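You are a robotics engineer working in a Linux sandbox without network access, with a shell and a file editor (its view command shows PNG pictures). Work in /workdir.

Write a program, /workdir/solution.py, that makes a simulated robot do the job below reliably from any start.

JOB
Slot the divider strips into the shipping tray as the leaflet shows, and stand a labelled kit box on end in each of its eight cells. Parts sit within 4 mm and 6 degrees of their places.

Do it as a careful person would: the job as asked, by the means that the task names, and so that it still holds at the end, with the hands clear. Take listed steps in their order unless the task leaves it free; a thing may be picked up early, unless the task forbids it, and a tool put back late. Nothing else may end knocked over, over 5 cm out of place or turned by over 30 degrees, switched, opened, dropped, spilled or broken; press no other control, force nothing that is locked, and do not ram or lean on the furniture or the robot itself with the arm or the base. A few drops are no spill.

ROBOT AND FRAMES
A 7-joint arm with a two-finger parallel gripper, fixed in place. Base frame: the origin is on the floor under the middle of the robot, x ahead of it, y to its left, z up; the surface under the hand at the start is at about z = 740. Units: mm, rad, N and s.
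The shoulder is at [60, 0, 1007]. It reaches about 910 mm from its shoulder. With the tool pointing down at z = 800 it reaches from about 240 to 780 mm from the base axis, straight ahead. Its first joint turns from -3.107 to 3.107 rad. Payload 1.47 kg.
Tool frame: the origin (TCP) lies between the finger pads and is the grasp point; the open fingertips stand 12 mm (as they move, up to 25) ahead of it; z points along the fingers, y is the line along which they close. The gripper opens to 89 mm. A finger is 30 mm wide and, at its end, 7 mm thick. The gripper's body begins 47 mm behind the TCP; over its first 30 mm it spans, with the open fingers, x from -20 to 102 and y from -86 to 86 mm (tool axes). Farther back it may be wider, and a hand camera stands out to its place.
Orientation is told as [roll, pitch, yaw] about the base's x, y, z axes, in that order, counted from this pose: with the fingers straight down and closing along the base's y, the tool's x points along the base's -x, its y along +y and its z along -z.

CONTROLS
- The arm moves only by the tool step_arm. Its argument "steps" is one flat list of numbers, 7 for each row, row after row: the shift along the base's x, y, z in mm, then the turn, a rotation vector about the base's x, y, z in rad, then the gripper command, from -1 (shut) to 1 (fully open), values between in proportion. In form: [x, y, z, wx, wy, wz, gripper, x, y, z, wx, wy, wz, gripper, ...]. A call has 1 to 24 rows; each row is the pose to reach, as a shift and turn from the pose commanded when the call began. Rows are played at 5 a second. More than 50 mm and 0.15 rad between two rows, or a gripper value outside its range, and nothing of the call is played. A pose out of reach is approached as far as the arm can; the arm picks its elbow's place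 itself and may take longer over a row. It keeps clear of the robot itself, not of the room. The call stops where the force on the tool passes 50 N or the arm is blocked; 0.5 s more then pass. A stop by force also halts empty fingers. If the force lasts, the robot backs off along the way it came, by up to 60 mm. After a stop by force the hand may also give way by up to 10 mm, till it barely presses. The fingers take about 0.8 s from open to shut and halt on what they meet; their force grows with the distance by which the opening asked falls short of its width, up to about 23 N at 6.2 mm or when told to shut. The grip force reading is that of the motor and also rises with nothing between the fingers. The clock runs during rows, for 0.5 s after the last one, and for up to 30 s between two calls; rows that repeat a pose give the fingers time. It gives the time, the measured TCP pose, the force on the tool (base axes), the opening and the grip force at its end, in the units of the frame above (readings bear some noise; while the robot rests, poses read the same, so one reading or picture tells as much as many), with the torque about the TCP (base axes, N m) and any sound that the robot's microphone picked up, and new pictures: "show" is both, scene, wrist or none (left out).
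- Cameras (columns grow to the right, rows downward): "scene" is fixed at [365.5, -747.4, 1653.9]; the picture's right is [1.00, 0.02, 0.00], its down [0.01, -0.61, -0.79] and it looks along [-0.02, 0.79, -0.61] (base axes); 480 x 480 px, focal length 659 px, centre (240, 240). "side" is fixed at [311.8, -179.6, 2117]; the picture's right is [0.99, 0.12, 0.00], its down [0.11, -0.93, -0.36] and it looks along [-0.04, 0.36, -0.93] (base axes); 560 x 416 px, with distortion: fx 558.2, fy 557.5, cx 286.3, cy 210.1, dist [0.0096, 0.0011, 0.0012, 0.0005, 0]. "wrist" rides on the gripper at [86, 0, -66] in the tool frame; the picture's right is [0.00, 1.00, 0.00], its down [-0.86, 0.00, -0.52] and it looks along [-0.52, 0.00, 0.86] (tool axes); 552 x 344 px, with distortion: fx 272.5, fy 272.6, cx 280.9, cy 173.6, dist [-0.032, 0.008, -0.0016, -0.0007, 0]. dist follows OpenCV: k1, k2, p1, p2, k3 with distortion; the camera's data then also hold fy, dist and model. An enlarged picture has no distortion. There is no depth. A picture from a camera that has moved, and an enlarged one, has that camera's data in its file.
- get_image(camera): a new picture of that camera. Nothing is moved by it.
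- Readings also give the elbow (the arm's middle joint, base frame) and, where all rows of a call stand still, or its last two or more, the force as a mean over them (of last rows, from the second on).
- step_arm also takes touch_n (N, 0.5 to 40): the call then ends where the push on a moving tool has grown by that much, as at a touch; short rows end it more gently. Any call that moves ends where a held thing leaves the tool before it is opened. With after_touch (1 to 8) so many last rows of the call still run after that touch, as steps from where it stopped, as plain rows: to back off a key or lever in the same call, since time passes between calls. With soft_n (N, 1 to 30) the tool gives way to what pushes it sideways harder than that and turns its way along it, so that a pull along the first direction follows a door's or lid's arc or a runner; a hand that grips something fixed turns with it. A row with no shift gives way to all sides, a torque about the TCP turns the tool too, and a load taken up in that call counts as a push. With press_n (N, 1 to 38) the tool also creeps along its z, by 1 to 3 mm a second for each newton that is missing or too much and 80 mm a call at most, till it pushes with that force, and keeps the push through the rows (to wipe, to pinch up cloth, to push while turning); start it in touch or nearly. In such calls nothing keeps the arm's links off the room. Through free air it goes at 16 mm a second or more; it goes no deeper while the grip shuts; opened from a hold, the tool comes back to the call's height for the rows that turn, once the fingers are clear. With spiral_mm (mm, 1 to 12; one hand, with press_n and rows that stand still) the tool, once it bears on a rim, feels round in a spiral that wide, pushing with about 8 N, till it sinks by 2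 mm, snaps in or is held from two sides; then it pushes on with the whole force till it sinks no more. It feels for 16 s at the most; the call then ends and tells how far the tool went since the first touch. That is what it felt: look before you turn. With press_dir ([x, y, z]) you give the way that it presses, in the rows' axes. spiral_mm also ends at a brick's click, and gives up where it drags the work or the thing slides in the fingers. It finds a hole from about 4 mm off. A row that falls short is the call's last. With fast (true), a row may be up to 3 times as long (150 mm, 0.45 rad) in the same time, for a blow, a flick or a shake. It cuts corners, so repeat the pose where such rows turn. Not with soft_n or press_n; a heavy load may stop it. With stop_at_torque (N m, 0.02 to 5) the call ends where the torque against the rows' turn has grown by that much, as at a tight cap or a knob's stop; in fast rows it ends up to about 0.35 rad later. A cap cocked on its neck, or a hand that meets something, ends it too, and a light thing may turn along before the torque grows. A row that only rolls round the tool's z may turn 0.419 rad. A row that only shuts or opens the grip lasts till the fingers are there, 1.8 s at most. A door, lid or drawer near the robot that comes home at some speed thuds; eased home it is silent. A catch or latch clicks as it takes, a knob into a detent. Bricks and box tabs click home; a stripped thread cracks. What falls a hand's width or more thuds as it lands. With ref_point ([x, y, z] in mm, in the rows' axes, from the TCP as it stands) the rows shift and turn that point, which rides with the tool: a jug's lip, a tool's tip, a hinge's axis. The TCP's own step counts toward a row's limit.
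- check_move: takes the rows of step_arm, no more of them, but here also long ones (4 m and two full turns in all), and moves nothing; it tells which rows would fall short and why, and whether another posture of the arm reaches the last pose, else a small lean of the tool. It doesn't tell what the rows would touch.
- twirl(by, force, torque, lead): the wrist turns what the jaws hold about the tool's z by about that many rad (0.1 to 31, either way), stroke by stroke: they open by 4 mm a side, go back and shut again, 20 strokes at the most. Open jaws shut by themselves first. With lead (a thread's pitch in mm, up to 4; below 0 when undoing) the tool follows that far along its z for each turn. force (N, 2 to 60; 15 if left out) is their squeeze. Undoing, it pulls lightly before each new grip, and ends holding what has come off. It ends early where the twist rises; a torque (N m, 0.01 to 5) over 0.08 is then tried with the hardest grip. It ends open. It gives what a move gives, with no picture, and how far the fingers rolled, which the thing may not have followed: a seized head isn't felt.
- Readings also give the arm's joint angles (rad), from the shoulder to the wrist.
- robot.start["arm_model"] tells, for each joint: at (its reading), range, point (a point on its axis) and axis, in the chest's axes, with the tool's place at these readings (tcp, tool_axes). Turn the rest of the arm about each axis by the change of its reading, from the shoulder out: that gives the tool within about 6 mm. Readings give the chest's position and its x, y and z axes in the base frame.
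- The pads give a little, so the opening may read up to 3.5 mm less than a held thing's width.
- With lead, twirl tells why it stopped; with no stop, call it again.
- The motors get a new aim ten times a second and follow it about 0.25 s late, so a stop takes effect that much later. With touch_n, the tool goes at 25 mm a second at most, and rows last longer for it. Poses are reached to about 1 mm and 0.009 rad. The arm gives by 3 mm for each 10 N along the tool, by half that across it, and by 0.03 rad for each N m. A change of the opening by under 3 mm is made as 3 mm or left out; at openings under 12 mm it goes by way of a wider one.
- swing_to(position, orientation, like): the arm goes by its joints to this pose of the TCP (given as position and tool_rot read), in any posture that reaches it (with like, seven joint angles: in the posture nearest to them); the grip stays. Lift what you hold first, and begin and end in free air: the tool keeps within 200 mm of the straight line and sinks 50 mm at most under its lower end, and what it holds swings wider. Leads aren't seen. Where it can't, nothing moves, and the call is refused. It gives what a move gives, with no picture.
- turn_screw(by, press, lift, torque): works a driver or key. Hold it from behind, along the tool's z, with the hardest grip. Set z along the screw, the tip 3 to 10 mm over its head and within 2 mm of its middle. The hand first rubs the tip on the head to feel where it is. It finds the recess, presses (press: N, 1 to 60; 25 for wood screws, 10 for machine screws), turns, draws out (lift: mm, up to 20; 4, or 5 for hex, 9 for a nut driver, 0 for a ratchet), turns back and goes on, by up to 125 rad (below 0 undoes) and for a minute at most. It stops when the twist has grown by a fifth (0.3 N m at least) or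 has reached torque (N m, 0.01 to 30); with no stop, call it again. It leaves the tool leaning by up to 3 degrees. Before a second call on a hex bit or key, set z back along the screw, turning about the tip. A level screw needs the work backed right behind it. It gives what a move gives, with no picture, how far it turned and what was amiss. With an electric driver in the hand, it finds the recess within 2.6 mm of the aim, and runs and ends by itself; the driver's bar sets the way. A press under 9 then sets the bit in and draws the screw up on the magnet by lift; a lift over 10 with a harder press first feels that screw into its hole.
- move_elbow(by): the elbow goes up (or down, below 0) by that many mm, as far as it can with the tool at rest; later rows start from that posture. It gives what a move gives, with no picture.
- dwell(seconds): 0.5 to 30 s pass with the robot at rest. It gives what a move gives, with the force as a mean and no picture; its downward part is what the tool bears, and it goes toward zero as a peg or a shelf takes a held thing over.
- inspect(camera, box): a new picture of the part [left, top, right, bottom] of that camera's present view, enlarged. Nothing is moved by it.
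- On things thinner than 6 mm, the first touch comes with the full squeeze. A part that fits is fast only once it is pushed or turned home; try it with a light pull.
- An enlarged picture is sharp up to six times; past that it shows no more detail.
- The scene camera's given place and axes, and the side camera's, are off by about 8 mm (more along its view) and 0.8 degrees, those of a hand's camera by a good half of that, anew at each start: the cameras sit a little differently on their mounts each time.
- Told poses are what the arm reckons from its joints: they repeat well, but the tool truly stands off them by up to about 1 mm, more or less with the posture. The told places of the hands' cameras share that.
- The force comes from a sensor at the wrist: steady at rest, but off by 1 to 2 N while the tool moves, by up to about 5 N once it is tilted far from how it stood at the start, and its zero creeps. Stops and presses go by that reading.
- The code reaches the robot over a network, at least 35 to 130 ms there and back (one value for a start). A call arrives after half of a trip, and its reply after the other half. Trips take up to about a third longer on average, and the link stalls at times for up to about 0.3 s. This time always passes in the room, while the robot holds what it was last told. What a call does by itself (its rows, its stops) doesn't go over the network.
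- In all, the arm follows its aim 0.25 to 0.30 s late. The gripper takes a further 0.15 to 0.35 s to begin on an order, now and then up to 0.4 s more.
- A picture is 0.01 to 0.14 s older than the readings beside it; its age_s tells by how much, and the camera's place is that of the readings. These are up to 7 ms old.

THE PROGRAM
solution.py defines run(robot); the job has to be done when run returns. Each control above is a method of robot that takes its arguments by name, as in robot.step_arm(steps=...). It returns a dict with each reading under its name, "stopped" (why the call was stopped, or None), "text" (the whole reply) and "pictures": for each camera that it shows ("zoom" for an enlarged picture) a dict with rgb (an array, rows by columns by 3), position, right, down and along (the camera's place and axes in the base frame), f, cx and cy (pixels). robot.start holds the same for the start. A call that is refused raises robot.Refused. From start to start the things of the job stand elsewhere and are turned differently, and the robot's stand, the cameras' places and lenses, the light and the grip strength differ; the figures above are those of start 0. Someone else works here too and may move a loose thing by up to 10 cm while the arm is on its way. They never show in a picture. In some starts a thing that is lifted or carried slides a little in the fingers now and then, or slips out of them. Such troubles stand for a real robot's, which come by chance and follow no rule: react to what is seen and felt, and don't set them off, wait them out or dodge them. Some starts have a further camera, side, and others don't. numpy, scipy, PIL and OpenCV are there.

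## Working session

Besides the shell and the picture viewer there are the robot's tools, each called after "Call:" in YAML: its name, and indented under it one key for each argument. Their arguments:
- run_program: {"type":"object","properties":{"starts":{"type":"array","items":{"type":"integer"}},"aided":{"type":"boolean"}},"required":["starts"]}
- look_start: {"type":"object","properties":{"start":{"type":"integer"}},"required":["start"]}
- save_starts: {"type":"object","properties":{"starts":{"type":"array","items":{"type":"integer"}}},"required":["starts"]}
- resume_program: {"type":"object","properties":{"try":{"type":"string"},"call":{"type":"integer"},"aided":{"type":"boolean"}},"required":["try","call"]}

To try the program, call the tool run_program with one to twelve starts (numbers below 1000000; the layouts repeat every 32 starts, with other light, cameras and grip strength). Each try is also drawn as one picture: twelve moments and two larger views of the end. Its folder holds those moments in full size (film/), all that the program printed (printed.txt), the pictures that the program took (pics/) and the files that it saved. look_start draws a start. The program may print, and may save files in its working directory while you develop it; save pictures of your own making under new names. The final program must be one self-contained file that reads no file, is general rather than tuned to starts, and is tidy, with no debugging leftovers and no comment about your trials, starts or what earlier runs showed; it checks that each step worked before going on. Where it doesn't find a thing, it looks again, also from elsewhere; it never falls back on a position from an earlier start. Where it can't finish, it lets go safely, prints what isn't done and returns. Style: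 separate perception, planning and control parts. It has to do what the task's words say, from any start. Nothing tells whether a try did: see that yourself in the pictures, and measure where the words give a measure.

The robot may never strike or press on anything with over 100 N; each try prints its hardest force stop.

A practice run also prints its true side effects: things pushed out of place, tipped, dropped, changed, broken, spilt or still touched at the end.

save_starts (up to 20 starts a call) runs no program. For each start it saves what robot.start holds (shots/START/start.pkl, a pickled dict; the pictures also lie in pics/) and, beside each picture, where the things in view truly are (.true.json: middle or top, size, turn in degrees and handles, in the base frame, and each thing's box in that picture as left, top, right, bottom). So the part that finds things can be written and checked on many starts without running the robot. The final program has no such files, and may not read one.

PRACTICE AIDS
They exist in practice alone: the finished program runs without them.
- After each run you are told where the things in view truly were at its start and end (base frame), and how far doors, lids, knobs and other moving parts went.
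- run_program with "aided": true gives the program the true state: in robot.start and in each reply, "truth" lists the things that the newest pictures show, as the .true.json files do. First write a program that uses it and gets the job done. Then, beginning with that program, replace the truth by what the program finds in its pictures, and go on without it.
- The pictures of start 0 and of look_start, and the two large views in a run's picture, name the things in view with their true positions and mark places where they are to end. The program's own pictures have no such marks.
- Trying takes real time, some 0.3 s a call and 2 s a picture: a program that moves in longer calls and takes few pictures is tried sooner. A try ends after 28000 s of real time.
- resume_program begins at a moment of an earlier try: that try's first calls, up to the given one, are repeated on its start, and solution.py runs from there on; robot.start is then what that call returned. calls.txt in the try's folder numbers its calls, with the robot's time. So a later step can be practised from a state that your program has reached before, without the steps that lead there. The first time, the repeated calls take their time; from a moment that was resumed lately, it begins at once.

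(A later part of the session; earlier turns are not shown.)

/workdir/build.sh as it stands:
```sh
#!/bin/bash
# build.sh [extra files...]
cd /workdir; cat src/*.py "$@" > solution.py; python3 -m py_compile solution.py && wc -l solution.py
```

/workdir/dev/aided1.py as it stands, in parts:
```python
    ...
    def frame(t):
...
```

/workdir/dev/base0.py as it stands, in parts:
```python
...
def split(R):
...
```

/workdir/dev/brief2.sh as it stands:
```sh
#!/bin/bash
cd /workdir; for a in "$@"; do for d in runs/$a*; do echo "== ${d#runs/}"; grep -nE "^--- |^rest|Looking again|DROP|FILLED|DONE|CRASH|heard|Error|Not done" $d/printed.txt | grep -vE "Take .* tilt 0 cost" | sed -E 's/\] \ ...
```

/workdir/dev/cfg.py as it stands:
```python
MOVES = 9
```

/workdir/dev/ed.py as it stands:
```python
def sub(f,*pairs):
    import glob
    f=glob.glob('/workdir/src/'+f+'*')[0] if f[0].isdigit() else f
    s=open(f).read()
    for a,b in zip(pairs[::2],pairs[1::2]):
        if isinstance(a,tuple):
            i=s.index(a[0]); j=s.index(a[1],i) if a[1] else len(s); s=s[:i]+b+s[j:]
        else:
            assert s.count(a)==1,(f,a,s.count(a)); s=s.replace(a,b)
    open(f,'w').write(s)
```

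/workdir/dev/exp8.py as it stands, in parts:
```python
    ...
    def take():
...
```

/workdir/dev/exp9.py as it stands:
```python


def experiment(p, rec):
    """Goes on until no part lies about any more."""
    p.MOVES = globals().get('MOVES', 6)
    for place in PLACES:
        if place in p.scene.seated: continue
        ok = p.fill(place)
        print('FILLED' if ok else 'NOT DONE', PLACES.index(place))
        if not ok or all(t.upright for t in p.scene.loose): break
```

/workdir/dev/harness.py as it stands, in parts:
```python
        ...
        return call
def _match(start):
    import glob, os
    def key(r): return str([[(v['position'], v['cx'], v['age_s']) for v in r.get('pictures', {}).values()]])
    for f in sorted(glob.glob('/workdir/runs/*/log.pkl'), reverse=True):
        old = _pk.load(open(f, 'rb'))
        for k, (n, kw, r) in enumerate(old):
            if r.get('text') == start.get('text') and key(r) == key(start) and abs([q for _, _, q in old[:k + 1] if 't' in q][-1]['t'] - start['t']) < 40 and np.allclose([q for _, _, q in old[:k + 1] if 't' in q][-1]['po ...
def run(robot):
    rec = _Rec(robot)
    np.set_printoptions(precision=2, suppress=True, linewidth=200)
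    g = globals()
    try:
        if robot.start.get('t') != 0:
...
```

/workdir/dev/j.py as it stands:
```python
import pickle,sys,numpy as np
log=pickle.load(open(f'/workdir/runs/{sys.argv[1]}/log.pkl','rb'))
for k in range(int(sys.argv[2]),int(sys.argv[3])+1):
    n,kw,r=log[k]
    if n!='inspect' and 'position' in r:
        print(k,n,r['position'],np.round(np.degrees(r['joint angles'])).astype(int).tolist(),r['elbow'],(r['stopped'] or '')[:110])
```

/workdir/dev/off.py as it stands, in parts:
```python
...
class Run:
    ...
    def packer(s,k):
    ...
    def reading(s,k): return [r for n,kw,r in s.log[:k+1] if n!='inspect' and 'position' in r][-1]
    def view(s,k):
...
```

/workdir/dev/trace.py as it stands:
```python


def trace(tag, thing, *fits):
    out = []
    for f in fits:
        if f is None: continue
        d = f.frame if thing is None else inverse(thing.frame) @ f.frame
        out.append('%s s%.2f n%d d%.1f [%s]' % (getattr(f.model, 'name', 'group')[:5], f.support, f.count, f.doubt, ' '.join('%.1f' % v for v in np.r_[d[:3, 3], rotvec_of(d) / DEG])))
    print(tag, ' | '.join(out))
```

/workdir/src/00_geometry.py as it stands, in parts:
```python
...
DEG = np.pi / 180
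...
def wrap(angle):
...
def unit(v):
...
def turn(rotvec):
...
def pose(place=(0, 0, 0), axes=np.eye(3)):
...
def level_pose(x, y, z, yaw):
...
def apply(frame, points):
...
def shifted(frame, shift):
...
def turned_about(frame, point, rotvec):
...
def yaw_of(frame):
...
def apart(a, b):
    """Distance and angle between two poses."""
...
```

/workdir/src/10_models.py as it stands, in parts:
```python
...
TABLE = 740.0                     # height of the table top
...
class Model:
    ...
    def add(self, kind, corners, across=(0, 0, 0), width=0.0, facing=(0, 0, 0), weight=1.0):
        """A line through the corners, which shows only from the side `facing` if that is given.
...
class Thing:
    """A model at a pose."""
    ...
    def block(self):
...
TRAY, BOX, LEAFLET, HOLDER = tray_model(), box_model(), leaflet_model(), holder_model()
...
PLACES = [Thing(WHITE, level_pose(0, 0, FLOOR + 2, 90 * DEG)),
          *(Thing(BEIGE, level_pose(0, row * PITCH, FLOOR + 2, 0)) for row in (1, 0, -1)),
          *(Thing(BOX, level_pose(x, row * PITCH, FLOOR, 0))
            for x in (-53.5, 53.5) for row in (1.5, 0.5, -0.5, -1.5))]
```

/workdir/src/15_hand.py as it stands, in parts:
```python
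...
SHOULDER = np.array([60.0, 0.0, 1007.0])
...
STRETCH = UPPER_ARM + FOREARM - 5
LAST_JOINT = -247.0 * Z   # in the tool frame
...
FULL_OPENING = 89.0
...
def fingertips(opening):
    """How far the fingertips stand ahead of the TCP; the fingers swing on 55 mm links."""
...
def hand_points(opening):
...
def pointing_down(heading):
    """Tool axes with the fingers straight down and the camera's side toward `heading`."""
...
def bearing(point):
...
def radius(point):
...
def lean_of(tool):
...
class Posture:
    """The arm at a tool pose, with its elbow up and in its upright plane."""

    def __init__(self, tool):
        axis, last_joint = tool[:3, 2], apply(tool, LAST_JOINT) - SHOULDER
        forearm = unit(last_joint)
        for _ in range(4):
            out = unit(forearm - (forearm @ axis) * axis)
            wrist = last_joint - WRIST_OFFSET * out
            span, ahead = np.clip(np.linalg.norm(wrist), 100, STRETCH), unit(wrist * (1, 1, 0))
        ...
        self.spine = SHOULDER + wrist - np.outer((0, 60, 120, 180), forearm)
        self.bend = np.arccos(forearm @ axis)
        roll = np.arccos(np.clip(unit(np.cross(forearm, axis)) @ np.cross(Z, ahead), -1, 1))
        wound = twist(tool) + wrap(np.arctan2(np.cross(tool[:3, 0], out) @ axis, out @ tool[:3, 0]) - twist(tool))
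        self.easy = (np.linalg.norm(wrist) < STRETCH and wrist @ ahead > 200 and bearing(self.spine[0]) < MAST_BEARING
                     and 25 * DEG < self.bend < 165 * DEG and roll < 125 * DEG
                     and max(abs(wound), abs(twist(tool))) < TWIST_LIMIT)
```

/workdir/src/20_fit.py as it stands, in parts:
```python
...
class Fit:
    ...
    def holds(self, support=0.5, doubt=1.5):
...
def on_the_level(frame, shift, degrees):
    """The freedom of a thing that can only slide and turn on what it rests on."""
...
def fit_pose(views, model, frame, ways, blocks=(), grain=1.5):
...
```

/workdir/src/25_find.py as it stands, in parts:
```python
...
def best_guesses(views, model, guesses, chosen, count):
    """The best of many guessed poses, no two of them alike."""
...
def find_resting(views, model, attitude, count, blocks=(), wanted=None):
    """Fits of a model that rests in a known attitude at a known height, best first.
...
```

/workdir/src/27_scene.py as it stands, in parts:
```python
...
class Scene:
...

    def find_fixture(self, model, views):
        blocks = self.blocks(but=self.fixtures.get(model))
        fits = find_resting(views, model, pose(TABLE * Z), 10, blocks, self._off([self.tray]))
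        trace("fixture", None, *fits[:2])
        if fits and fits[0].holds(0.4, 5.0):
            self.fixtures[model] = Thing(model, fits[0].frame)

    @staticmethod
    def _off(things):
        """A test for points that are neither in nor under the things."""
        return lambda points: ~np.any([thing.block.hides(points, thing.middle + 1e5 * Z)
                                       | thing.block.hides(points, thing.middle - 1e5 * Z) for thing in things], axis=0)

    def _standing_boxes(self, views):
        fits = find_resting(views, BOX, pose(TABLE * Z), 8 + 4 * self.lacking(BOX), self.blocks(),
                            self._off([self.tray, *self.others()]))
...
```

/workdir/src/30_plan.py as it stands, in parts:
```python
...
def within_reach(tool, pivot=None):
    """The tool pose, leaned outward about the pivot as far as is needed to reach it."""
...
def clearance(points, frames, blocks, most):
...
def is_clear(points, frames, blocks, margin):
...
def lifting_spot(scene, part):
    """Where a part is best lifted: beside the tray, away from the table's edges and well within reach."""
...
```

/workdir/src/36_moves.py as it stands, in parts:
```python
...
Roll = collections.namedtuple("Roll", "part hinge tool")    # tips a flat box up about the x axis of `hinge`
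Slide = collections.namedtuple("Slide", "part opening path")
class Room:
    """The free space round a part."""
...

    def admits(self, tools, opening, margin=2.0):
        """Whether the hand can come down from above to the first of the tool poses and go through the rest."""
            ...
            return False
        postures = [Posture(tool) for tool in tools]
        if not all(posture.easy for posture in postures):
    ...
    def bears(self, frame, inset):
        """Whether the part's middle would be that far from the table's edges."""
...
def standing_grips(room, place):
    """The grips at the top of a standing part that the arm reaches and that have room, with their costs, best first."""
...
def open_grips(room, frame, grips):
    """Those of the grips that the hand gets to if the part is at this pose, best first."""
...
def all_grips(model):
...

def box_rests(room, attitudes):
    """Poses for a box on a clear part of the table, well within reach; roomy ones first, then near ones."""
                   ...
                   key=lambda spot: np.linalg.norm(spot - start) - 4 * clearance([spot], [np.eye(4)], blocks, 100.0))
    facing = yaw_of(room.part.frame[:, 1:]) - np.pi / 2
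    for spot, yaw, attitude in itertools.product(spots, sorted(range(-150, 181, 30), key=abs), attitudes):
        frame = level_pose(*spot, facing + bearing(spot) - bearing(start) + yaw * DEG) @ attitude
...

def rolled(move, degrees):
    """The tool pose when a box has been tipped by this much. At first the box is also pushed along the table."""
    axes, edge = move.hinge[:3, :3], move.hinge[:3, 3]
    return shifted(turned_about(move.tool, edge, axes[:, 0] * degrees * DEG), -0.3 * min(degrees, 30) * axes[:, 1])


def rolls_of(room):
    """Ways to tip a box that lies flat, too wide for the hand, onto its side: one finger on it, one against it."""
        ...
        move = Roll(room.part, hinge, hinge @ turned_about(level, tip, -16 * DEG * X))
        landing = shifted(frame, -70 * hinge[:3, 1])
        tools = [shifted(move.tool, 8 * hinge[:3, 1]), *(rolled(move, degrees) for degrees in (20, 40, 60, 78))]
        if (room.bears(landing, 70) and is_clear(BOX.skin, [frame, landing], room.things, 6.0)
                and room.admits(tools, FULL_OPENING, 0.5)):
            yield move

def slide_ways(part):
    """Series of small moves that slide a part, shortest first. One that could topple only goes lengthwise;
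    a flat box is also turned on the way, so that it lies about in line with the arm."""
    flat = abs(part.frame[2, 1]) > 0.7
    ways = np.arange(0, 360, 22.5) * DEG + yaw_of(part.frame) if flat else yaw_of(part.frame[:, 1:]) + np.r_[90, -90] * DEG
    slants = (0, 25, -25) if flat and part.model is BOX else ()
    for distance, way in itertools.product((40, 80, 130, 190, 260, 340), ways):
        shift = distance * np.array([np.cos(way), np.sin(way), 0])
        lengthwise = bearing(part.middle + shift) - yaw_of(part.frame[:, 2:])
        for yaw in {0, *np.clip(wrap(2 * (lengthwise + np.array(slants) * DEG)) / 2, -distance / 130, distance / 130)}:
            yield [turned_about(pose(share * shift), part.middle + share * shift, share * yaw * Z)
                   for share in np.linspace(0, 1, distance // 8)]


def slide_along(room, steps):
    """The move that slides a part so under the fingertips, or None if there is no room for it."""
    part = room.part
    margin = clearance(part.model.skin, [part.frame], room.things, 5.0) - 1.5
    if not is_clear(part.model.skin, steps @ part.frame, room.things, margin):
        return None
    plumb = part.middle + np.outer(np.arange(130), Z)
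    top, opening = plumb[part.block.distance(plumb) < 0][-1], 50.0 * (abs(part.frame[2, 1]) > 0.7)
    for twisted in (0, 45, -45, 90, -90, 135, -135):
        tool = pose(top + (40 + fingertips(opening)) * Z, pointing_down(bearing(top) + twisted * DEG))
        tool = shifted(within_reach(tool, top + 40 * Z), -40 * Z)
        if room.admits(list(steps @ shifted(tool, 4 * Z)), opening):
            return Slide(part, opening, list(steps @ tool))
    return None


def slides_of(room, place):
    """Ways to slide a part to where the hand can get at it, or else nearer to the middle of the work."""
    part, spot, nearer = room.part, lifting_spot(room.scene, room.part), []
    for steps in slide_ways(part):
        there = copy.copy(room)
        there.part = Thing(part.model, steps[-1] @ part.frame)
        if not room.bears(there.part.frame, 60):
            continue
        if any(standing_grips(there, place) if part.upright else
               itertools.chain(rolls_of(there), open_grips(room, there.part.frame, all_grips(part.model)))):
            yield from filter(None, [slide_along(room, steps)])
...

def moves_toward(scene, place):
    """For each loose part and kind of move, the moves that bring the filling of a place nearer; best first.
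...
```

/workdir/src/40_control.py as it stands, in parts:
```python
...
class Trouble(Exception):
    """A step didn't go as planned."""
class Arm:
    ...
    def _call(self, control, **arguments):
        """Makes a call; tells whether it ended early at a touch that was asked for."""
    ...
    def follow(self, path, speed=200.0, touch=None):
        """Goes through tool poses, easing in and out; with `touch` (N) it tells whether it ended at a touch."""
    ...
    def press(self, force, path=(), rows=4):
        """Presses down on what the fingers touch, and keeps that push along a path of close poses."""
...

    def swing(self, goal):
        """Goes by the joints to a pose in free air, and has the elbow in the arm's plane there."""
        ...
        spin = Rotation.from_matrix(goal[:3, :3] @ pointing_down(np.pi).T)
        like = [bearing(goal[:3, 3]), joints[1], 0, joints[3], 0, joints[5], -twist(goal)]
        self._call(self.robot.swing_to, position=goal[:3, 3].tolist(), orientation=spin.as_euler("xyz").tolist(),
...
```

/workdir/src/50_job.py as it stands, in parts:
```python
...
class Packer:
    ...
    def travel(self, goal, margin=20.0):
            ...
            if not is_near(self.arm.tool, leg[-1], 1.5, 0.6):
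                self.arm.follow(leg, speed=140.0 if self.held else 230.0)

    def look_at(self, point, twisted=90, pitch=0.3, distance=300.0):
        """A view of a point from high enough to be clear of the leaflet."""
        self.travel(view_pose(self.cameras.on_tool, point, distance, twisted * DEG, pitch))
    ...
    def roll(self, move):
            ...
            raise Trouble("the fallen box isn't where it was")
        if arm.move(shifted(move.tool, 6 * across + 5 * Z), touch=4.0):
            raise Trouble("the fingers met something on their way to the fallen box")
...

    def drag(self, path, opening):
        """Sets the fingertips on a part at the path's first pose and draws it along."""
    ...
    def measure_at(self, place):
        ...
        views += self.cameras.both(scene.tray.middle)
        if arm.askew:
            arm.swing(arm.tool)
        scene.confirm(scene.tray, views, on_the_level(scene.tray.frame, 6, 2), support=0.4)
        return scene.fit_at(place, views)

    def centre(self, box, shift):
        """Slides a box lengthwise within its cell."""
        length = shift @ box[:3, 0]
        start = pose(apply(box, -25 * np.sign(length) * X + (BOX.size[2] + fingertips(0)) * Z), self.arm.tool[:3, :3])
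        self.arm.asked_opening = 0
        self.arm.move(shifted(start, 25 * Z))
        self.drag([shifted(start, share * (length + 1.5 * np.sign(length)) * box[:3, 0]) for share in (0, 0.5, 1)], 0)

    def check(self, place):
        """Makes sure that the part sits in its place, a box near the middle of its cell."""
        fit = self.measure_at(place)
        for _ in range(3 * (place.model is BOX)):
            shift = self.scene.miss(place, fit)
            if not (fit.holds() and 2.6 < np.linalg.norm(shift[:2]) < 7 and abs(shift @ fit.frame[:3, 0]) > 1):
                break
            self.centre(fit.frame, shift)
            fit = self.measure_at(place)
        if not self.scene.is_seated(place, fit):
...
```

```bash
cd /workdir && python3 - <<'EOF'
exec(open('/workdir/dev/ed.py').read())
sub('27', ("    def find_fixture(self", "    @staticmethod\n    def _off"), '''    def find_fixture(self, model, views):
        """Printed lines and slots can be taken for a thing's ends, so poses along the best ones are tried too."""
        old = self.fixtures.get(model)
        blocks = self.blocks(but=old)
        fits = find_resting(views, model, pose(TABLE * Z), 16, blocks, self._off([self.tray]))
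        shifts = np.array([pose(shift * X) for shift in np.arange(-0.6 * model.size[0], 0.6 * model.size[0], 3)])
        for rough in filter(None, [*fits[:2], old]):
            fits += [fit_pose(views, model, guess, on_the_level(guess, 8, 4), blocks, 2.0)
                     for guess in best_guesses(views, model, rough.frame @ shifts, np.arange(len(model.points)), 2)]
        fit = max((fit for fit in fits if fit.holds(0.6, 5.0)), key=lambda fit: fit.merit, default=None)
        trace("fixture", None, fit)
        if fit:
            self.fixtures[model] = Thing(model, fit.frame)

''')
sub('36', ("def rolled(move, degrees):", "def rolls_of"), '''def rolled(move, degrees):
    """The tool pose when a box has been tipped by this much."""
    return turned_about(move.tool, move.hinge[:3, 3], move.hinge[:3, 0] * degrees * DEG)


''',
'''        landing = shifted(frame, -70 * hinge[:3, 1])
        tools = [shifted(move.tool, 8 * hinge[:3, 1]), *(rolled(move, degrees) for degrees in (20, 40, 60, 78))]
''','''        landing = shifted(frame, -70 * hinge[:3, 1])
        tools = [shifted(rolled(move, degrees), -push * hinge[:3, 1])
                 for degrees, push in ((0, -8), (20, 10), (40, 12), (60, 15), (78, 25))]
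''',
("def slide_ways(part):", "def moves_toward"), '''def slide_ways(part):
    """Series of small moves that slide a part, easiest first.

    A part that could topple best goes lengthwise. A flat box may be turned into line with the arm, or across it.
    """
    flat = abs(part.frame[2, 1]) > 0.7
    lengthwise = yaw_of(part.frame[:, 2:]) if flat else yaw_of(part.frame[:, 1:]) + np.pi / 2
    slants = np.array((0, 25, -25, 90) if flat and part.model is BOX else ()) * DEG
    options = []
    for distance, way in itertools.product((50, 90, 135, 190, 260, 340), np.arange(0, 360, 22.5) * DEG):
        shift = distance * turn((lengthwise + way) * Z)[:, 0]
        for yaw in (0, *wrap(2 * (bearing(part.middle + shift) - lengthwise + slants)) / 2):
            options.append((distance * (1 if flat else 1 + 4 * abs(np.sin(way))) + 130 * abs(yaw), shift, yaw))
    for _, shift, yaw in sorted(options, key=lambda option: option[0]):
        yield [turned_about(pose(share * shift), part.middle + share * shift, share * yaw * Z)
               for share in np.linspace(0, 1, int(max(np.linalg.norm(shift) / 8, abs(yaw) / 0.06)))]


def slide_along(room, steps):
    """The move that slides a part so under the fingertips, or None if the hand has no room for it."""
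    part = room.part
    flat = abs(part.frame[2, 1]) > 0.7
    plumb = part.middle - 12 * (not flat) * unit(apply(steps[-1], part.middle) - part.middle) + np.outer(range(130), Z)
    top, opening = plumb[part.block.distance(plumb) < 0][-1:], 50.0 * flat
    for top, twisted in itertools.product(top, (0, 45, -45, 90, -90, 135, -135)):
        tool = pose(top + (40 + fingertips(opening)) * Z, pointing_down(bearing(top) + twisted * DEG))
        tool = shifted(within_reach(tool, top + 40 * Z), -40 * Z)
        if room.admits(list(steps @ shifted(tool, 4 * Z)), opening):
            return Slide(part, opening, list(steps @ tool))
    return None


def is_handy(room, frame, place):
    """Whether the hand could get at the part if it were at this pose."""
    there = copy.copy(room)
    there.part = Thing(room.part.model, frame)
    if there.part.upright:
        return any(standing_grips(there, place))
    return any(rolls_of(there)) or any(open_grips(room, frame, all_grips(room.part.model)))


def slides_of(room, place):
    """Ways to slide a part to where the hand can get at it, or else nearer to a roomy spot."""
    part, nearer = room.part, []
    spot = next(iter(clear_spots(room)), lifting_spot(room.scene, part))
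    margin = clearance(part.model.skin, [part.frame], room.things, 5.0) - 1.5
    for steps in slide_ways(part):
        frames = steps @ part.frame
        if not room.bears(frames[-1], 60) or not is_clear(part.model.skin, frames, room.things, margin):
            continue
        if all(is_handy(room, frame, place) for frame in frames[[-1, -3]]):
            yield from filter(None, [slide_along(room, steps[:-1])])
        gain = np.linalg.norm(part.middle - spot) - np.linalg.norm(apply(steps[-1], part.middle) - spot)
        nearer += [(round(gain), steps)] * int(gain > 20)
    yield from filter(None, (slide_along(room, steps) for _, steps in sorted(nearer, key=lambda option: -option[0])))


''',
("def box_rests(room, attitudes):", "    facing = yaw_of"), '''def clear_spots(room):
    """Points on the table that are well within reach; roomy ones first, then those near the part."""
    start, blocks = room.part.middle, [room.scene.tray.block, *room.things]
    spots = [np.r_[start[:2] + shift, TABLE] for shift in itertools.product(range(-600, 601, 50), repeat=2)]
    return sorted((spot for spot in spots if 400 < radius(spot) < 660 and room.bears(pose(spot), 85)),
                  key=lambda spot: np.linalg.norm(spot - start) - 4 * clearance([spot], [np.eye(4)], blocks, 100.0))


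def box_rests(room, attitudes):
    """Poses for a box on a clear part of the table."""
    start, blocks = room.part.middle, [room.scene.tray.block, *room.things]
''', "itertools.product(spots, sorted(range(-150", "itertools.product(clear_spots(room), sorted(range(-150")
sub('40', '''    def swing(self, goal):''', '''    def raise_elbow(self):
        """Brings the elbow back toward the arm's plane, with the tool at rest."""
        if self.askew:
            self._call(self.robot.move_elbow, by=150)

    def swing(self, goal):''')
sub('50', '''                self.arm.follow(leg, speed=140.0 if self.held else 230.0)
''','''                self.arm.follow(leg, speed=140.0 if self.held else 230.0)
                if lean_of(goal) > 35 * DEG:
                    self.arm.raise_elbow()
''', ("        if arm.move(shifted(move.tool, 6 * across + 5 * Z)", "    def drag("), '''        if arm.askew:
            arm.swing(arm.tool)
        if arm.move(shifted(move.tool, 6 * across + 3 * Z), touch=4.0):
            raise Trouble("the fingers met something on their way to the fallen box")
        arm.move(shifted(move.tool, 3 * Z - across), touch=4.0)
        path = [shifted(arm.tool, -push * across) for push in range(1, 8)]
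        move, done = Roll(move.part, shifted(move.hinge, -8 * across), path[-1]), 0.0
        arm.press(11.0, path + [rolled(move, angle) for angle in np.arange(1.9, 25, 1.9)], rows=0)
        for _ in range(6):
            done = apart(move.tool, arm.tool)[1] / DEG
            drift = arm.tool[:3, 3] - rolled(move, done)[:3, 3]
            trace(f"roll {done:.0f} drift {drift} joints {np.round(np.degrees(arm.reading['joint angles']))}", None)
            if done > 75 or done < 60 and drift[2] < -11:
                break
            with contextlib.suppress(Trouble):
                arm.raise_elbow()
                angles = np.arange(done + 1.7, 80, 1.7)[:12]
                arm.press(13.0, [shifted(rolled(move, angle), drift) for angle in angles], rows=0)
        arm.move(within_reach(shifted(arm.tool, 12 * Z - 25 * (done > 60) * across)), speed=30.0)
        arm.move(within_reach(arm.tool @ pose(-50 * Z)), speed=50.0)

''')
sub('50', "move, done = Roll(move.part, shifted(move.hinge, -8 * across), path[-1]), 0.0", "move = Roll(move.part, shifted(move.hinge, -8 * across), path[-1])")
EOF
cat > dev/t15.py <<'EOF'
"""Fixture finding on every stock-take."""
exec(open('/workdir/dev/off.py').read())
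trace=lambda *a:None
for d in sorted(x.split('/')[-1] for a in sys.argv[1:] for x in glob.glob(f'/workdir/runs/{a}*')):
    R=Run(d); sw=[k for k,(n,kw,r) in enumerate(R.log) if n=='swing_to' and abs(kw['position'][2]-1110)<1 and not r.get('earlier')]
    T={t['name']:t for n,k,r in R.log for t in r.get('truth',[])}; out=[]
    for a in [sw[0],sw[-2]] if len(sw)>2 else sw[:1]:
        ks=[k for k in R.shots if k>a and R.log[k][1]['camera']=='wrist'][:11]
        V=[R.view(k) for k in ks]; sc=R.packer(a).scene; sc.fixtures={}; sc.loose=[]; t0=time.time()
        for m in (LEAFLET,HOLDER):
            sc.find_fixture(m,V); f=sc.fixtures.get(m); sc.loose=R.packer(a).scene.loose
            out.append(f and m.name in T and round(np.linalg.norm((f.middle-T[m.name]['centre'])[:2])))
        out.append('%.0fs'%(time.time()-t0))
    print(d[4:],out,end=' ',flush=True)
EOF
(python3 dev/t15.py 046 021 > /tmp/a.txt 2>&1 &) ; python3 dev/t13.py 046_start80 046_start97 046_start96:440 046_start98:480 046_start99:560 046_start81:660; sleep 45; cat /tmp/a.txt
```

```text
046_start80 FAIL 10s
046_start97 S50 FAIL 39s
046_start96:440 FAIL 28s
046_start98:480 S50 FAIL 46s
046_start99:560 S40 R T0>0 T30>60 T0| 6s
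046_start81:660 S332 R T15>15 T15>75 T0| 11s
start32 [23, 1, '8s'] start33 [22, 1, '9s'] start34 [24, 1, '10s'] start35 [24, 1, '8s'] start36 [24, 1, '9s'] start37 [23, 0, '10s', 23, 0, '10s'] start38 [23, 1, '10s'] start39 [24, 1, '10s'] start40 [24, 1, '8s'] start41 [24, 1, '10s'] start42 [25, 3, '9s'] start43 [23, 1, '10s', 23, 1, '12s'] start80 [28, 1, '11s', 23, 1, '8s'] start81 [23, 0, '7s', 23, 1, '8s'] 
```

```bash
cd /workdir && cat /tmp/a.txt | tail -c 260; echo; cat > dev/t16.py <<'EOF'
exec(open('/workdir/dev/off.py').read())
width,height=BOX.size[:2]; tip = np.array([0, width, height - FULL_OPENING * np.sin(16 * DEG)])
print('rows r; columns: direction of roll 0 (outward) .. 180 (inward) step 15')
for r in range(360,800,30):
    row=''
    for d in range(0,181,15):
        why=set(); ok=False
        for heading in (0,np.pi):
            hinge=level_pose(60+r,0,TABLE,d*DEG+np.pi/2)@pose(-width/2*Y)
            level = pose(tip + (0, -FULL_OPENING / 2, fingertips(FULL_OPENING)), pointing_down(heading))
            move = Roll(None, hinge, hinge @ turned_about(level, tip, -16 * DEG * X))
            tools = [shifted(rolled(move, degrees), -push * hinge[:3, 1]) for degrees, push in ((0, -8), (20, 10), (40, 12), (60, 15), (78, 25))]
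            P=[Posture(t) for t in tools]
            if all(p.easy for p in P): ok=True
            for t,p in zip(tools,P):
                if not p.easy: why.add('far' if np.linalg.norm(p.spine[0]-SHOULDER)>=STRETCH else 'near' if radius(p.spine[0])<=200 else 'bend' if p.bend<25*DEG else 'tw')
        row+='%-6s'%('OK' if ok else sorted(why)[0])
    print(r,row)
EOF
python3 dev/t16.py
```

```text
'] start38 [23, 1, '10s'] start39 [24, 1, '10s'] start40 [24, 1, '8s'] start41 [24, 1, '10s'] start42 [25, 3, '9s'] start43 [23, 1, '10s', 23, 1, '12s'] start80 [28, 1, '11s', 23, 1, '8s'] start81 [23, 0, '7s', 23, 1, '8s'] start82 [24, 1, '8s', 24, 1, '10s'] 
rows r; columns: direction of roll 0 (outward) .. 180 (inward) step 15
360 bend  bend  bend  bend  bend  OK    OK    OK    OK    bend  bend  bend  bend  
390 bend  bend  bend  bend  bend  OK    OK    OK    OK    bend  bend  bend  bend  
420 bend  bend  bend  bend  bend  OK    OK    OK    OK    bend  bend  bend  bend  
450 bend  bend  bend  bend  OK    OK    OK    OK    OK    bend  bend  bend  bend  
480 bend  bend  bend  bend  far   OK    OK    OK    OK    bend  bend  bend  bend  
510 bend  bend  bend  bend  far   OK    OK    OK    OK    OK    bend  bend  bend  
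540 bend  bend  bend  far   far   OK    OK    OK    OK    OK    bend  bend  bend  
570 bend  bend  bend  far   far   far   OK    OK    OK    OK    bend  bend  bend  
600 bend  bend  bend  far   far   far   OK    OK    OK    OK    bend  bend  bend  
630 bend  bend  far   far   far   far   OK    OK    OK    OK    bend  bend  bend  
660 bend  far   far   far   far   far   far   OK    OK    far   bend  bend  bend  
690 far   far   far   far   far   far   far   OK    far   far   bend  bend  bend  
720 far   far   far   far   far   far   far   far   far   far   bend  bend  bend  
750 far   far   far   far   far   far   far   far   far   far   bend  bend  bend  
780 far   far   far   far   far   far   far   far   far   far   far   bend  bend  
```

```bash
cd /workdir && python3 - <<'EOF'
exec(open('/workdir/dev/ed.py').read())
sub('15', '''    """The arm at a tool pose, with its elbow up and in its upright plane."""

    def __init__(self, tool):''', '''    """The arm at a tool pose, with its elbow up and in its upright plane.

    A tool that is tipped within that plane can bend the wrist backward; otherwise the forearm rolls round.
    """

    def __init__(self, tool, in_plane=False):''',
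'''            out = unit(forearm - (forearm @ axis) * axis)
''', '''            out = unit(np.cross(axis, np.cross(Z, last_joint)) if in_plane else forearm - (forearm @ axis) * axis)
''',
'''        self.bend = np.arccos(forearm @ axis)
''', '''        bend = np.arccos(forearm @ axis)
''',
'''and 25 * DEG < self.bend < 165 * DEG and roll < 125 * DEG
''', '''and (in_plane or 25 * DEG < bend < 165 * DEG and roll < 125 * DEG)
''')
sub('36', "def admits(self, tools, opening, margin=2.0):", "def admits(self, tools, opening, margin=2.0, in_plane=False):", "[Posture(tool) for tool in tools]", "[Posture(tool, in_plane) for tool in tools]",
'''        if (room.bears(landing, 70) and''', '''        in_plane = abs(wrap(yaw_of(hinge[:, 1:]) - bearing(room.part.middle))) < 8 * DEG
        if (room.bears(landing, 70) and''', "room.admits(tools, FULL_OPENING, 0.5)", "room.admits(tools, FULL_OPENING, 0.5, in_plane)",
"(0, 25, -25, 90) if flat", "(0, 20, -20, 40, -40, 90) if flat")
EOF
python3 dev/t13.py 046_start80 046_start97 046_start96:440 046_start98:480 046_start99:560 046_start81:660; cat /tmp/a.txt | tail -c 260
```

```text
046_start80 FAIL 14s
046_start97 S50 FAIL 51s
046_start96:440 S45 R T15>75 T0| 13s
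046_start98:480 S47 R T15>75 T0| 18s
046_start99:560 S40 R T0>0 T30>60 T0| 5s
046_start81:660 S252 R T0>0 T30>60 T0| 8s
1, '8s'] start81 [23, 0, '7s', 23, 1, '8s'] start82 [24, 1, '8s', 24, 1, '10s'] start83 [24, 1, '8s', 24, 2, '11s'] start96 [46, 1, '9s', 24, 0, '10s'] start97 [22, 1, '11s', 22, 2, '9s'] start98 [24, 1, '8s', 24, 1, '10s'] start99 [25, 1, '10s', 25, 1, '8s'] 
```

View /workdir/viz/a.png

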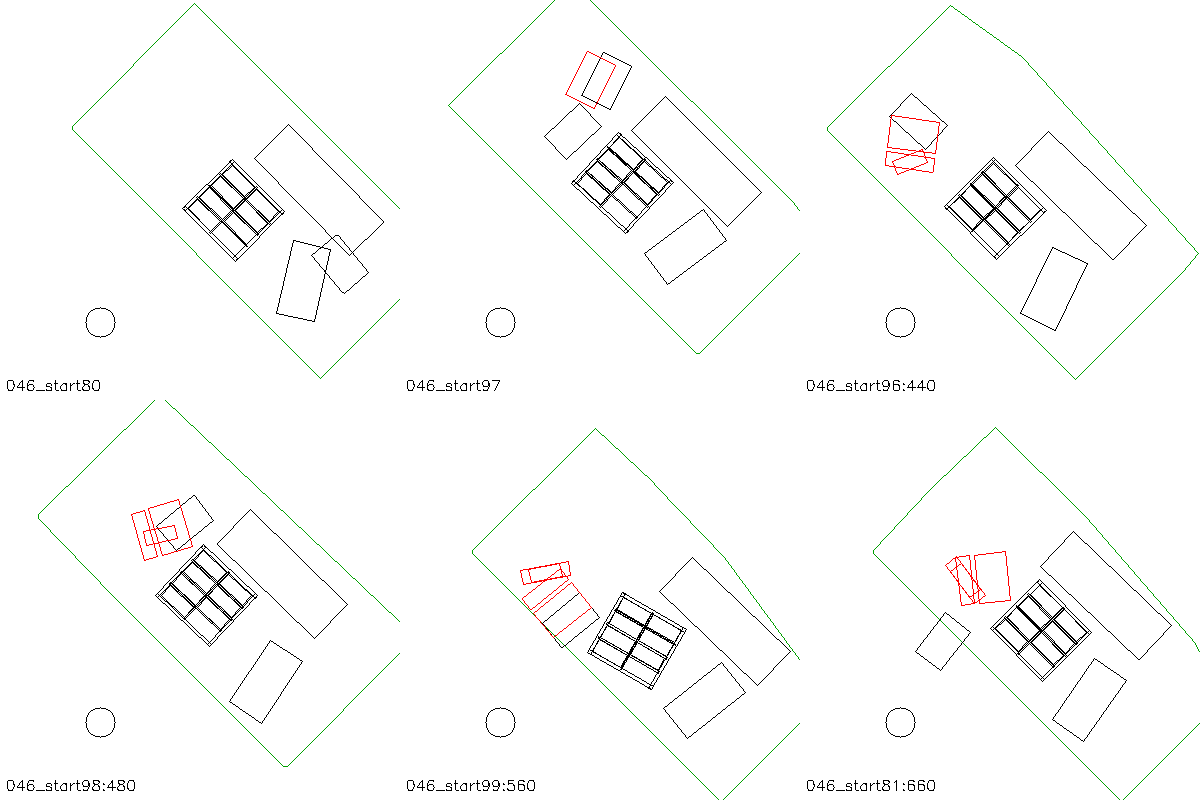

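```bash
cd /workdir && python3 - <<'EOF'
exec(open('/workdir/dev/off.py').read())
R=Run('046_start97'); sc=R.packer(len(R.log)-1).scene
part=min(sc.loose,key=lambda p:radius(p.middle)); room=Room(sc,part)
print(part.middle, clear_spots(room)[:3]); margin = clearance(part.model.skin, [part.frame], room.things, 5.0) - 1.5
c=collections.Counter()
for steps in slide_ways(part):
    frames=steps@part.frame
    a=room.bears(frames[-1],60); b=a and is_clear(part.model.skin, frames, room.things, margin)
    c[a,b,b and is_handy(room,frames[-1],PLACES[-1]), b and slide_along(room,steps) is not None]+=1
print(c)
R=Run('046_start96'); ks=[k for k in R.shots if R.log[k][1]['camera']=='wrist'][:11]; V=[R.view(k) for k in ks]; sc=R.packer(40).scene
true=sc.fixtures[LEAFLET].frame; sc.fixtures={}; sc.loose=[]
sc.find_fixture(LEAFLET,V); trace('true',None,fit_pose(V,LEAFLET,true,on_the_level(true,8,4),sc.blocks(),2.0))
trace('cands',None,*find_resting(V, LEAFLET, pose(TABLE * Z), 16, sc.blocks(), sc._off([sc.tray]))[:4])
EOF
```

```text
[286.01 591.8  760.95] [array([286.01, 591.8 , 740.  ]), array([236.01, 591.8 , 740.  ]), array([236.01, 541.8 , 740.  ])]
Counter({(np.True_, False, False, False): 377, (np.True_, True, False, True): 144, (np.False_, np.False_, np.False_, np.False_): 133, (np.True_, True, False, False): 14, (np.True_, True, True, True): 4})
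fixture leafl s0.97 n360 d0.2 [569.6 341.6 740.0 0.0 0.0 -44.1]
true leafl s0.94 n16 d8.0 [572.2 343.7 740.0 0.0 0.0 -43.7]
cands leafl s0.97 n35 d2.3 [571.2 343.1 740.0 0.0 0.0 -43.7] | leafl s0.57 n77 d1.4 [38.2 818.2 740.0 0.0 0.0 44.8] | leafl s0.61 n69 d1.2 [113.1 892.6 740.0 0.0 0.0 44.8] | leafl s0.32 n214 d0.4 [273.7 154.3 740.0 0.0 0.0 -45.1]
```

```bash
cd /workdir && python3 - <<'EOF'
exec(open('/workdir/dev/ed.py').read())
sub('36', ("        yield [turned_about(pose(share * shift)", "def slide_along"), '''        shares = np.linspace(0, 1, int(max(np.linalg.norm(shift) / 8, abs(yaw) / 0.04)))
        yield [turned_about(pose(share * shift), part.middle + share * shift, turned * Z)
               for share, turned in zip(shares, np.interp(shares, (0.3, shares[-3]), (0, yaw)))]


''', "blocks, 100.0))", "blocks, 150.0))")
EOF
python3 dev/t13.py 046_start97 046_start98:480 & python3 dev/t12.py 5 flat,flat,side,head 16; wait
```

```text
0 flat [-296.  -36.] 564 S40 R T15>75 T0  4s
1 flat [-348.  -60.] 586 S81 R T0>0 T30>60 T0  8s
2 side [-421.   14.] 688 T30>60 T0  2s
3 head [-311.  -42.] 502 T45>45 T60>30 T15>75 T0  27s
4 flat [-431.  -63.] 631 S40 R T15>75 T0  4s
5 flat [-369. -169.] 556 S129 R T30>60 T0  13s
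6 side [-223.  209.] 674 T30>60 T0  3s
7 head [-270.  206.] 729 T30>30 T60>30 T30>60 T0  23s
8 flat [-293.   68.] 608 S44 R T30>60 T0  7s
9 flat [-461.   18.] 697 S81 R T0>0 T15>75 T0  13s
10 side [-382.  147.] 784 T15>15 T15>75 T0  4s
046_start97 S50 S48 R T30>60 T0| S189 S47 R T30>60 T0| 96s
046_start98:480 S48 R T15>75 T0| 18s
11 head [-344. -120.] 467 T30>30 T60>30 T30>60 T0  28s
12 flat [-403.  -79.] 647 S87 R T30>60 T0  24s
13 flat [-371.  118.] 686 S40 R T15>75 T0  3s
14 side [-407.  -98.] 573 T15>15 T30>60 T0  5s
15 head [-310.   55.] 532 T60>30 T30>60 T0  6s
```

```bash
cd /workdir && sed -i 's/0, joints\[5\], -twist/0, abs(joints[5]), -twist/' src/40_control.py && ./build.sh dev/trace.py dev/drop.py dev/cfg.py dev/exp9.py dev/harness.py; cat > dev/at.sh <<'EOF'
#!/bin/bash
# first call of each unusual move
grep -A1 -E "^--- " /workdir/runs/$1/printed.txt | grep -v "^--$" | paste - - | grep -v "tilt 0 cost" | sed -E 's/(#[0-9]+).*/\1/' | cut -c1-150
EOF
chmod +x dev/at.sh; for s in 96 97 98; do dev/at.sh 046_start$s | head -2; done
```

```text
2359 solution.py
--- place 11 Slide [117.42 624.44 761.43] tilt 90 	  #414
--- place 11 Slide [ 65.06 565.03 761.29] tilt 90 	  #452
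--- place 10 Slide [357.9  662.34 782.29] tilt 72 	  #428
--- place 10 Slide [344.15 647.14 761.  ] tilt 91 	  #466
--- place 11 Slide [323.72 617.42 760.67] tilt 90 	  #466
--- place 11 Slide [263.67 567.43 761.17] tilt 90 	  #504
```

Call:
resume_program:
  try: "046_start97"
  call: 427
  aided: true

```text
start 97: the program ran to its end; ended at 1376 s after 263 calls; force stops 0; side effects: none; picture: runs/050_start97/film.png
truly, at the start (base frame, mm): shipping tray middle [438.0, 432.0, 775.0], turned -43.0 degrees; white divider strip middle [562.0, 180.0, 789.0], turned -53.0 degrees; beige divider strip middle [610.0, 216.0, 789.0], turned -53.0 degrees; beige divider strip middle [658.0, 252.0, 789.0], turned -53.0 degrees; beige divider strip middle [706.0, 288.0, 789.0], turned -53.0 degrees; labelled kit box middle [190.0, 453.0, 815.0], turned -32.0 degrees; labelled kit box middle [237.0, 540.0, 815.0], turned -37.0 degrees; labelled kit box middle [290.0, 606.0, 815.0], turned -35.0 degrees; labelled kit box middle [390.0, 672.0, 815.0], turned -47.0 degrees; labelled kit box middle [74.0, 579.0, 815.0], turned 43.0 degrees; labelled kit box middle [119.0, 665.0, 815.0], turned -47.0 degrees; labelled kit box middle [188.0, 685.0, 815.0], turned -50.0 degrees; labelled kit box middle [246.0, 739.0, 815.0], turned -66.0 degrees
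truly, at the end (base frame, mm): shipping tray middle [439.0, 433.0, 775.0], turned -43.0 degrees; white divider strip middle [439.0, 432.0, 791.0], turned 47.0 degrees; beige divider strip middle [439.0, 432.0, 791.0], turned 137.0 degrees; beige divider strip middle [473.0, 469.0, 791.0], turned 138.0 degrees; beige divider strip middle [405.0, 396.0, 791.0], turned -43.0 degrees; labelled kit box middle [418.0, 485.0, 820.0], turned -43.0 degrees; labelled kit box middle [450.0, 524.0, 820.0], turned -43.0 degrees; labelled kit box middle [461.0, 376.0, 820.0], turned -42.0 degrees; labelled kit box middle [469.0, 748.0, 761.0], turned -46.0 degrees; labelled kit box middle [530.0, 452.0, 820.0], turned -43.0 degrees; labelled kit box middle [348.0, 414.0, 820.0], turned -44.0 degrees; labelled kit box middle [382.0, 450.0, 820.0], turned -42.0 degrees; labelled kit box middle [494.0, 415.0, 820.0], turned -42.0 degrees
```

```bash
cd /workdir && sed -i 's/\^rest|/^rest|^roll|blocked|/' dev/brief2.sh && dev/brief2.sh 050
```

```text
== 050_start97
26:--- place 10 Slide [354.87 657.73 780.93] tilt 73 
65:--- place 10 Slide [341.34 648.88 760.63] tilt 91 
104:--- place 10 Slide [313.44 619.55 761.49] tilt 90 
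142:--- place 10 Roll [287.3  588.62 761.4 ] tilt 90 
149:roll 24 drift [ 2.28  2.13 -4.83] joints [ 90.  40. -21.  93.   8.  45. -27.] 
152:roll 45 drift [ 2.68  2.37 -4.08] joints [101.  37. -24. 101. -23.  38.   3.] 
155:roll 66 drift [ 1.63  2.39 -2.78] joints [109.  40. -24. 102. -51.  47.  33.] 
158:roll 76 drift [ 1.54  2.15 -1.05] joints [104.  42. -12. 100. -65.  61.  45.] 
190:--- place 10 Take [210.27 583.09 789.01] tilt 90 cost 46 open 64.0 depth None lean 15 
198:rest [210.38 633.61 740.  ] tilt 0 lean 75 
237:FILLED 10
238:Looking again: no kit box is there to be taken.
261:Looking again: no kit box is there to be taken.
262:NOT DONE 11
```

```bash
cd /workdir && grep -E "^stock" runs/050_start97/printed.txt | tail -2 | cut -c1-150; python3 dev/j.py 050_start97 553 572 | cut -c1-120;  python3 - <<'EOF'
exec(open('/workdir/dev/off.py').read())
R=Run('050_start97'); sc=R.packer(len(R.log)-1).scene
part=min(sc.loose,key=lambda p:radius(p.middle)); room=Room(sc,part)
print(part.middle, clear_spots(room)[:3]); margin = clearance(part.model.skin, [part.frame], room.things, 5.0) - 1.5
c=collections.Counter()
for steps in slide_ways(part):
    frames=steps@part.frame
    a=room.bears(frames[-1],60); b=a and is_clear(part.model.skin, frames, room.things, margin)
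    c[a,b,b and is_handy(room,frames[-1],PLACES[-1]), b and slide_along(room,steps) is not None]+=1
print(c)
EOF
```

```text
stock [('kit b', 469.0, 749.0, 90), ('kit b', 210.0, 583.0, 90), ('leafl', 669.0, 500.0, 0), ('strip', 635.0, 235.0, 0)] 
stock [('kit b', 469.0, 749.0, 90), ('leafl', 669.0, 500.0, 0), ('strip', 635.0, 235.0, 0)] 
553 step_arm [390.7, 580.9, 1010.7] [64, 49, -21, 41, 27, 94, 74] [187.0, 219.0, 1163.9] 
555 step_arm [389.2, 579.0, 1058.5] [63, 47, -20, 36, 27, 96, 74] [188.0, 212.0, 1171.9] 
556 step_arm [188.7, 599.1, 1058.2] [76, 30, -6, 63, 16, 88, -12] [110.1, 182.9, 1236.1] 
557 step_arm [7.9, 557.3, 1058.7] [78, 18, 12, 80, 13, 84, -98] [76.9, 139.9, 1269.3] 
559 step_arm [182.8, 546.8, 1059.3] [65, 18, 7, 80, 15, 85, -100] [115.0, 131.0, 1269.0] 
561 step_arm [346.1, 480.9, 1058.5] [55, 18, -3, 80, 18, 85, -102] [144.1, 113.1, 1268.9] 
563 step_arm [480.4, 369.8, 1059.1] [42, 18, -10, 80, 20, 86, -102] [170.8, 88.3, 1269.0] 
565 step_arm [574.6, 220.1, 1058.3] [32, 19, -20, 80, 23, 87, -105] [191.0, 59.1, 1267.9] 
567 step_arm [617.1, 51.6, 1058.7] [18, 20, -25, 79, 25, 87, -105] [202.9, 23.0, 1267.0] 
569 step_arm [606.1, -124.1, 1058.7] [6, 21, -34, 79, 28, 89, -107] [208.0, -13.8, 1265.2] 
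572 step_arm [302.7, 590.4, 931.7] [68, 46, -11, 55, 20, 89, -38] [160.0, 227.1, 1172.1] 
[469.35 749.38 761.53] [array([219.35, 599.38, 740.  ]), array([169.35, 649.38, 740.  ]), array([169.35, 599.38, 740.  ])]
Counter({(np.False_, np.False_, np.False_, np.False_): 294, (np.True_, True, False, False): 239, (np.True_, False, False, False): 139})
```

```bash
cd /workdir && python3 - <<'EOF'
exec(open('/workdir/dev/off.py').read())
for d in ('050_start97','046_start80'):
  R=Run(d); sc=R.packer(len(R.log)-1).scene
  part=min(sc.loose,key=lambda p:radius(p.middle)); room=Room(sc,part)
  top=part.middle+21*Z; opening=50
  for twisted in (0, 45, -45, 90, -90, 135, -135):
    tool = pose(top + (40 + fingertips(opening)) * Z, pointing_down(bearing(top) + twisted * DEG))
    tool = shifted(within_reach(tool, top + 40 * Z), -36 * Z)
    print(twisted,round(lean_of(tool)/DEG),Posture(tool).easy,Posture(tool,True).easy,round(clearance(hand_points(opening),[tool],room.blocks,20)),room.admits([tool],opening),room.admits([tool],opening,2,True))
EOF
```

```text
0 33 False False 20 False False
45 33 False False 20 False False
-45 33 False False -1 False False
90 33 False False 20 False False
-90 33 False False -2 False False
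135 33 False False 17 False False
-135 33 False False -1 False False
0 11 True True 17 True True
45 11 True True 19 True True
-45 11 True True 20 True True
90 11 True True 20 True True
-90 11 True True 20 True True
135 11 True True 20 True True
-135 11 True True 20 True True
```

```bash
cd /workdir && python3 - <<'EOF'
exec(open('/workdir/dev/ed.py').read())
sub('36', '''        tool = shifted(within_reach(tool, top + 40 * Z), -40 * Z)
''','''        tool = shifted(within_reach(tool, top + 40 * Z), -50 * Z)
        tool = shifted(within_reach(tool, top - 10 * Z), 10 * Z)
''')
sub('40', "like = [bearing(goal[:3, 3]), joints", "like = [bearing(apply(goal, LAST_JOINT)), joints")
sub('50', '''        if arm.askew:
            arm.swing(arm.tool)
        if arm.move(shifted(move.tool, 6''', '''        arm.swing(arm.tool)
        if arm.move(shifted(move.tool, 6''')
EOF
python3 dev/t13.py 050_start97;  ./build.sh dev/trace.py dev/drop.py dev/cfg.py dev/exp9.py dev/harness.py
```

```text
050_start97 S93 S190 S40 R T30>60 T0| 68s
2359 solution.py
```

Call:
resume_program:
  try: "046_start96"
  call: 413
  aided: true

```text
start 96: the program ran to its end; ended at 701 s after 0 calls; force stops 0; side effects: none; picture: runs/051_start96/film.png
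truly, at the start (base frame, mm): shipping tray middle [355.0, 355.0, 775.0], turned -45.0 degrees; white divider strip middle [497.0, 24.0, 789.0], turned -26.0 degrees; beige divider strip middle [523.0, 78.0, 789.0], turned -26.0 degrees; beige divider strip middle [549.0, 132.0, 789.0], turned -26.0 degrees; beige divider strip middle [575.0, 186.0, 789.0], turned -26.0 degrees; labelled kit box middle [132.0, 364.0, 815.0], turned -38.0 degrees; labelled kit box middle [184.0, 471.0, 815.0], turned -47.0 degrees; labelled kit box middle [233.0, 534.0, 815.0], turned -44.0 degrees; labelled kit box middle [325.0, 629.0, 815.0], turned -72.0 degrees; labelled kit box middle [13.0, 532.0, 815.0], turned -51.0 degrees; labelled kit box middle [53.0, 587.0, 815.0], turned -47.0 degrees; labelled kit box middle [125.0, 631.0, 815.0], turned -59.0 degrees; labelled kit box middle [210.0, 713.0, 815.0], turned -64.0 degrees; leaflet middle [637.0, 411.0, 873.0], turned -44.0 degrees; strip holder middle [536.0, 105.0, 751.0], turned -26.0 degrees
truly, at the end (base frame, mm): shipping tray middle [355.0, 355.0, 775.0], turned -45.0 degrees; white divider strip middle [355.0, 355.0, 791.0], turned 45.0 degrees; beige divider strip middle [319.0, 320.0, 791.0], turned 135.0 degrees; beige divider strip middle [355.0, 355.0, 791.0], turned 135.0 degrees; beige divider strip middle [390.0, 390.0, 791.0], turned 135.0 degrees; labelled kit box middle [445.0, 370.0, 820.0], turned -45.0 degrees; labelled kit box middle [335.0, 410.0, 820.0], turned -44.0 degrees; labelled kit box middle [371.0, 446.0, 820.0], turned -45.0 degrees; labelled kit box middle [264.0, 340.0, 820.0], turned -45.0 degrees; labelled kit box middle [117.0, 626.0, 761.0], turned 48.0 degrees; labelled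 kit box middle [410.0, 335.0, 820.0], turned -45.0 degrees; labelled kit box middle [300.0, 375.0, 820.0], turned -45.0 degrees; labelled kit box middle [373.0, 300.0, 820.0], turned -45.0 degrees; strip holder middle [536.0, 105.0, 751.0], turned -26.0 degrees; leaflet middle [637.0, 411.0, 873.0], turned -44.0 degrees
```

```bash
cd /workdir && dev/brief2.sh 051
```

```text
== 051_start96
1:CRASH Traceback (most recent call last):
5:TypeError: cannot unpack non-iterable NoneType object
```

```bash
cd /workdir && python3 - <<'EOF'
s=open('dev/harness.py').read()
a=s.index("def _match(start):"); b=s.index("def run(robot):")
s=s[:a]+"def _match(start):\n    return RESUME[0], RESUME[1], _pk.load(open(f'/workdir/runs/{RESUME[0]}/log.pkl', 'rb'))\n"+s[b:]
open('dev/harness.py','w').write(s)
EOF
cat > res.sh <<'EOF'
#!/bin/bash
# res.sh folder call [exp]
cd /workdir; printf "MOVES = 14\nRESUME = ('$1', $2)\n" > dev/cfg.py; ./build.sh dev/trace.py dev/drop.py dev/cfg.py ${3:-dev/exp9.py} dev/harness.py
EOF
chmod +x res.sh; ./res.sh 046_start96 413
```

```text
2355 solution.py
```

Call:
resume_program:
  try: "046_start96"
  call: 413
  aided: true

```text
start 96: the program ran to its end; ended at 1021 s after 145 calls; force stops 0; side effects: none; picture: runs/052_start96/film.png
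truly, at the start (base frame, mm): shipping tray middle [355.0, 355.0, 775.0], turned -45.0 degrees; white divider strip middle [497.0, 24.0, 789.0], turned -26.0 degrees; beige divider strip middle [523.0, 78.0, 789.0], turned -26.0 degrees; beige divider strip middle [549.0, 132.0, 789.0], turned -26.0 degrees; beige divider strip middle [575.0, 186.0, 789.0], turned -26.0 degrees; labelled kit box middle [132.0, 364.0, 815.0], turned -38.0 degrees; labelled kit box middle [184.0, 471.0, 815.0], turned -47.0 degrees; labelled kit box middle [233.0, 534.0, 815.0], turned -44.0 degrees; labelled kit box middle [325.0, 629.0, 815.0], turned -72.0 degrees; labelled kit box middle [13.0, 532.0, 815.0], turned -51.0 degrees; labelled kit box middle [53.0, 587.0, 815.0], turned -47.0 degrees; labelled kit box middle [125.0, 631.0, 815.0], turned -59.0 degrees; labelled kit box middle [210.0, 713.0, 815.0], turned -64.0 degrees; leaflet middle [637.0, 411.0, 873.0], turned -44.0 degrees; strip holder middle [536.0, 105.0, 751.0], turned -26.0 degrees
truly, at the end (base frame, mm): shipping tray middle [355.0, 355.0, 775.0], turned -45.0 degrees; white divider strip middle [355.0, 355.0, 791.0], turned 45.0 degrees; beige divider strip middle [319.0, 320.0, 791.0], turned 135.0 degrees; beige divider strip middle [355.0, 355.0, 791.0], turned 135.0 degrees; beige divider strip middle [390.0, 390.0, 791.0], turned 135.0 degrees; labelled kit box middle [445.0, 370.0, 820.0], turned -45.0 degrees; labelled kit box middle [335.0, 410.0, 820.0], turned -44.0 degrees; labelled kit box middle [371.0, 446.0, 820.0], turned -45.0 degrees; labelled kit box middle [264.0, 340.0, 820.0], turned -45.0 degrees; labelled kit box middle [138.0, 504.0, 789.0], turned 72.0 degrees; labelled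 kit box middle [410.0, 335.0, 820.0], turned -45.0 degrees; labelled kit box middle [300.0, 375.0, 820.0], turned -45.0 degrees; labelled kit box middle [373.0, 300.0, 820.0], turned -45.0 degrees
```

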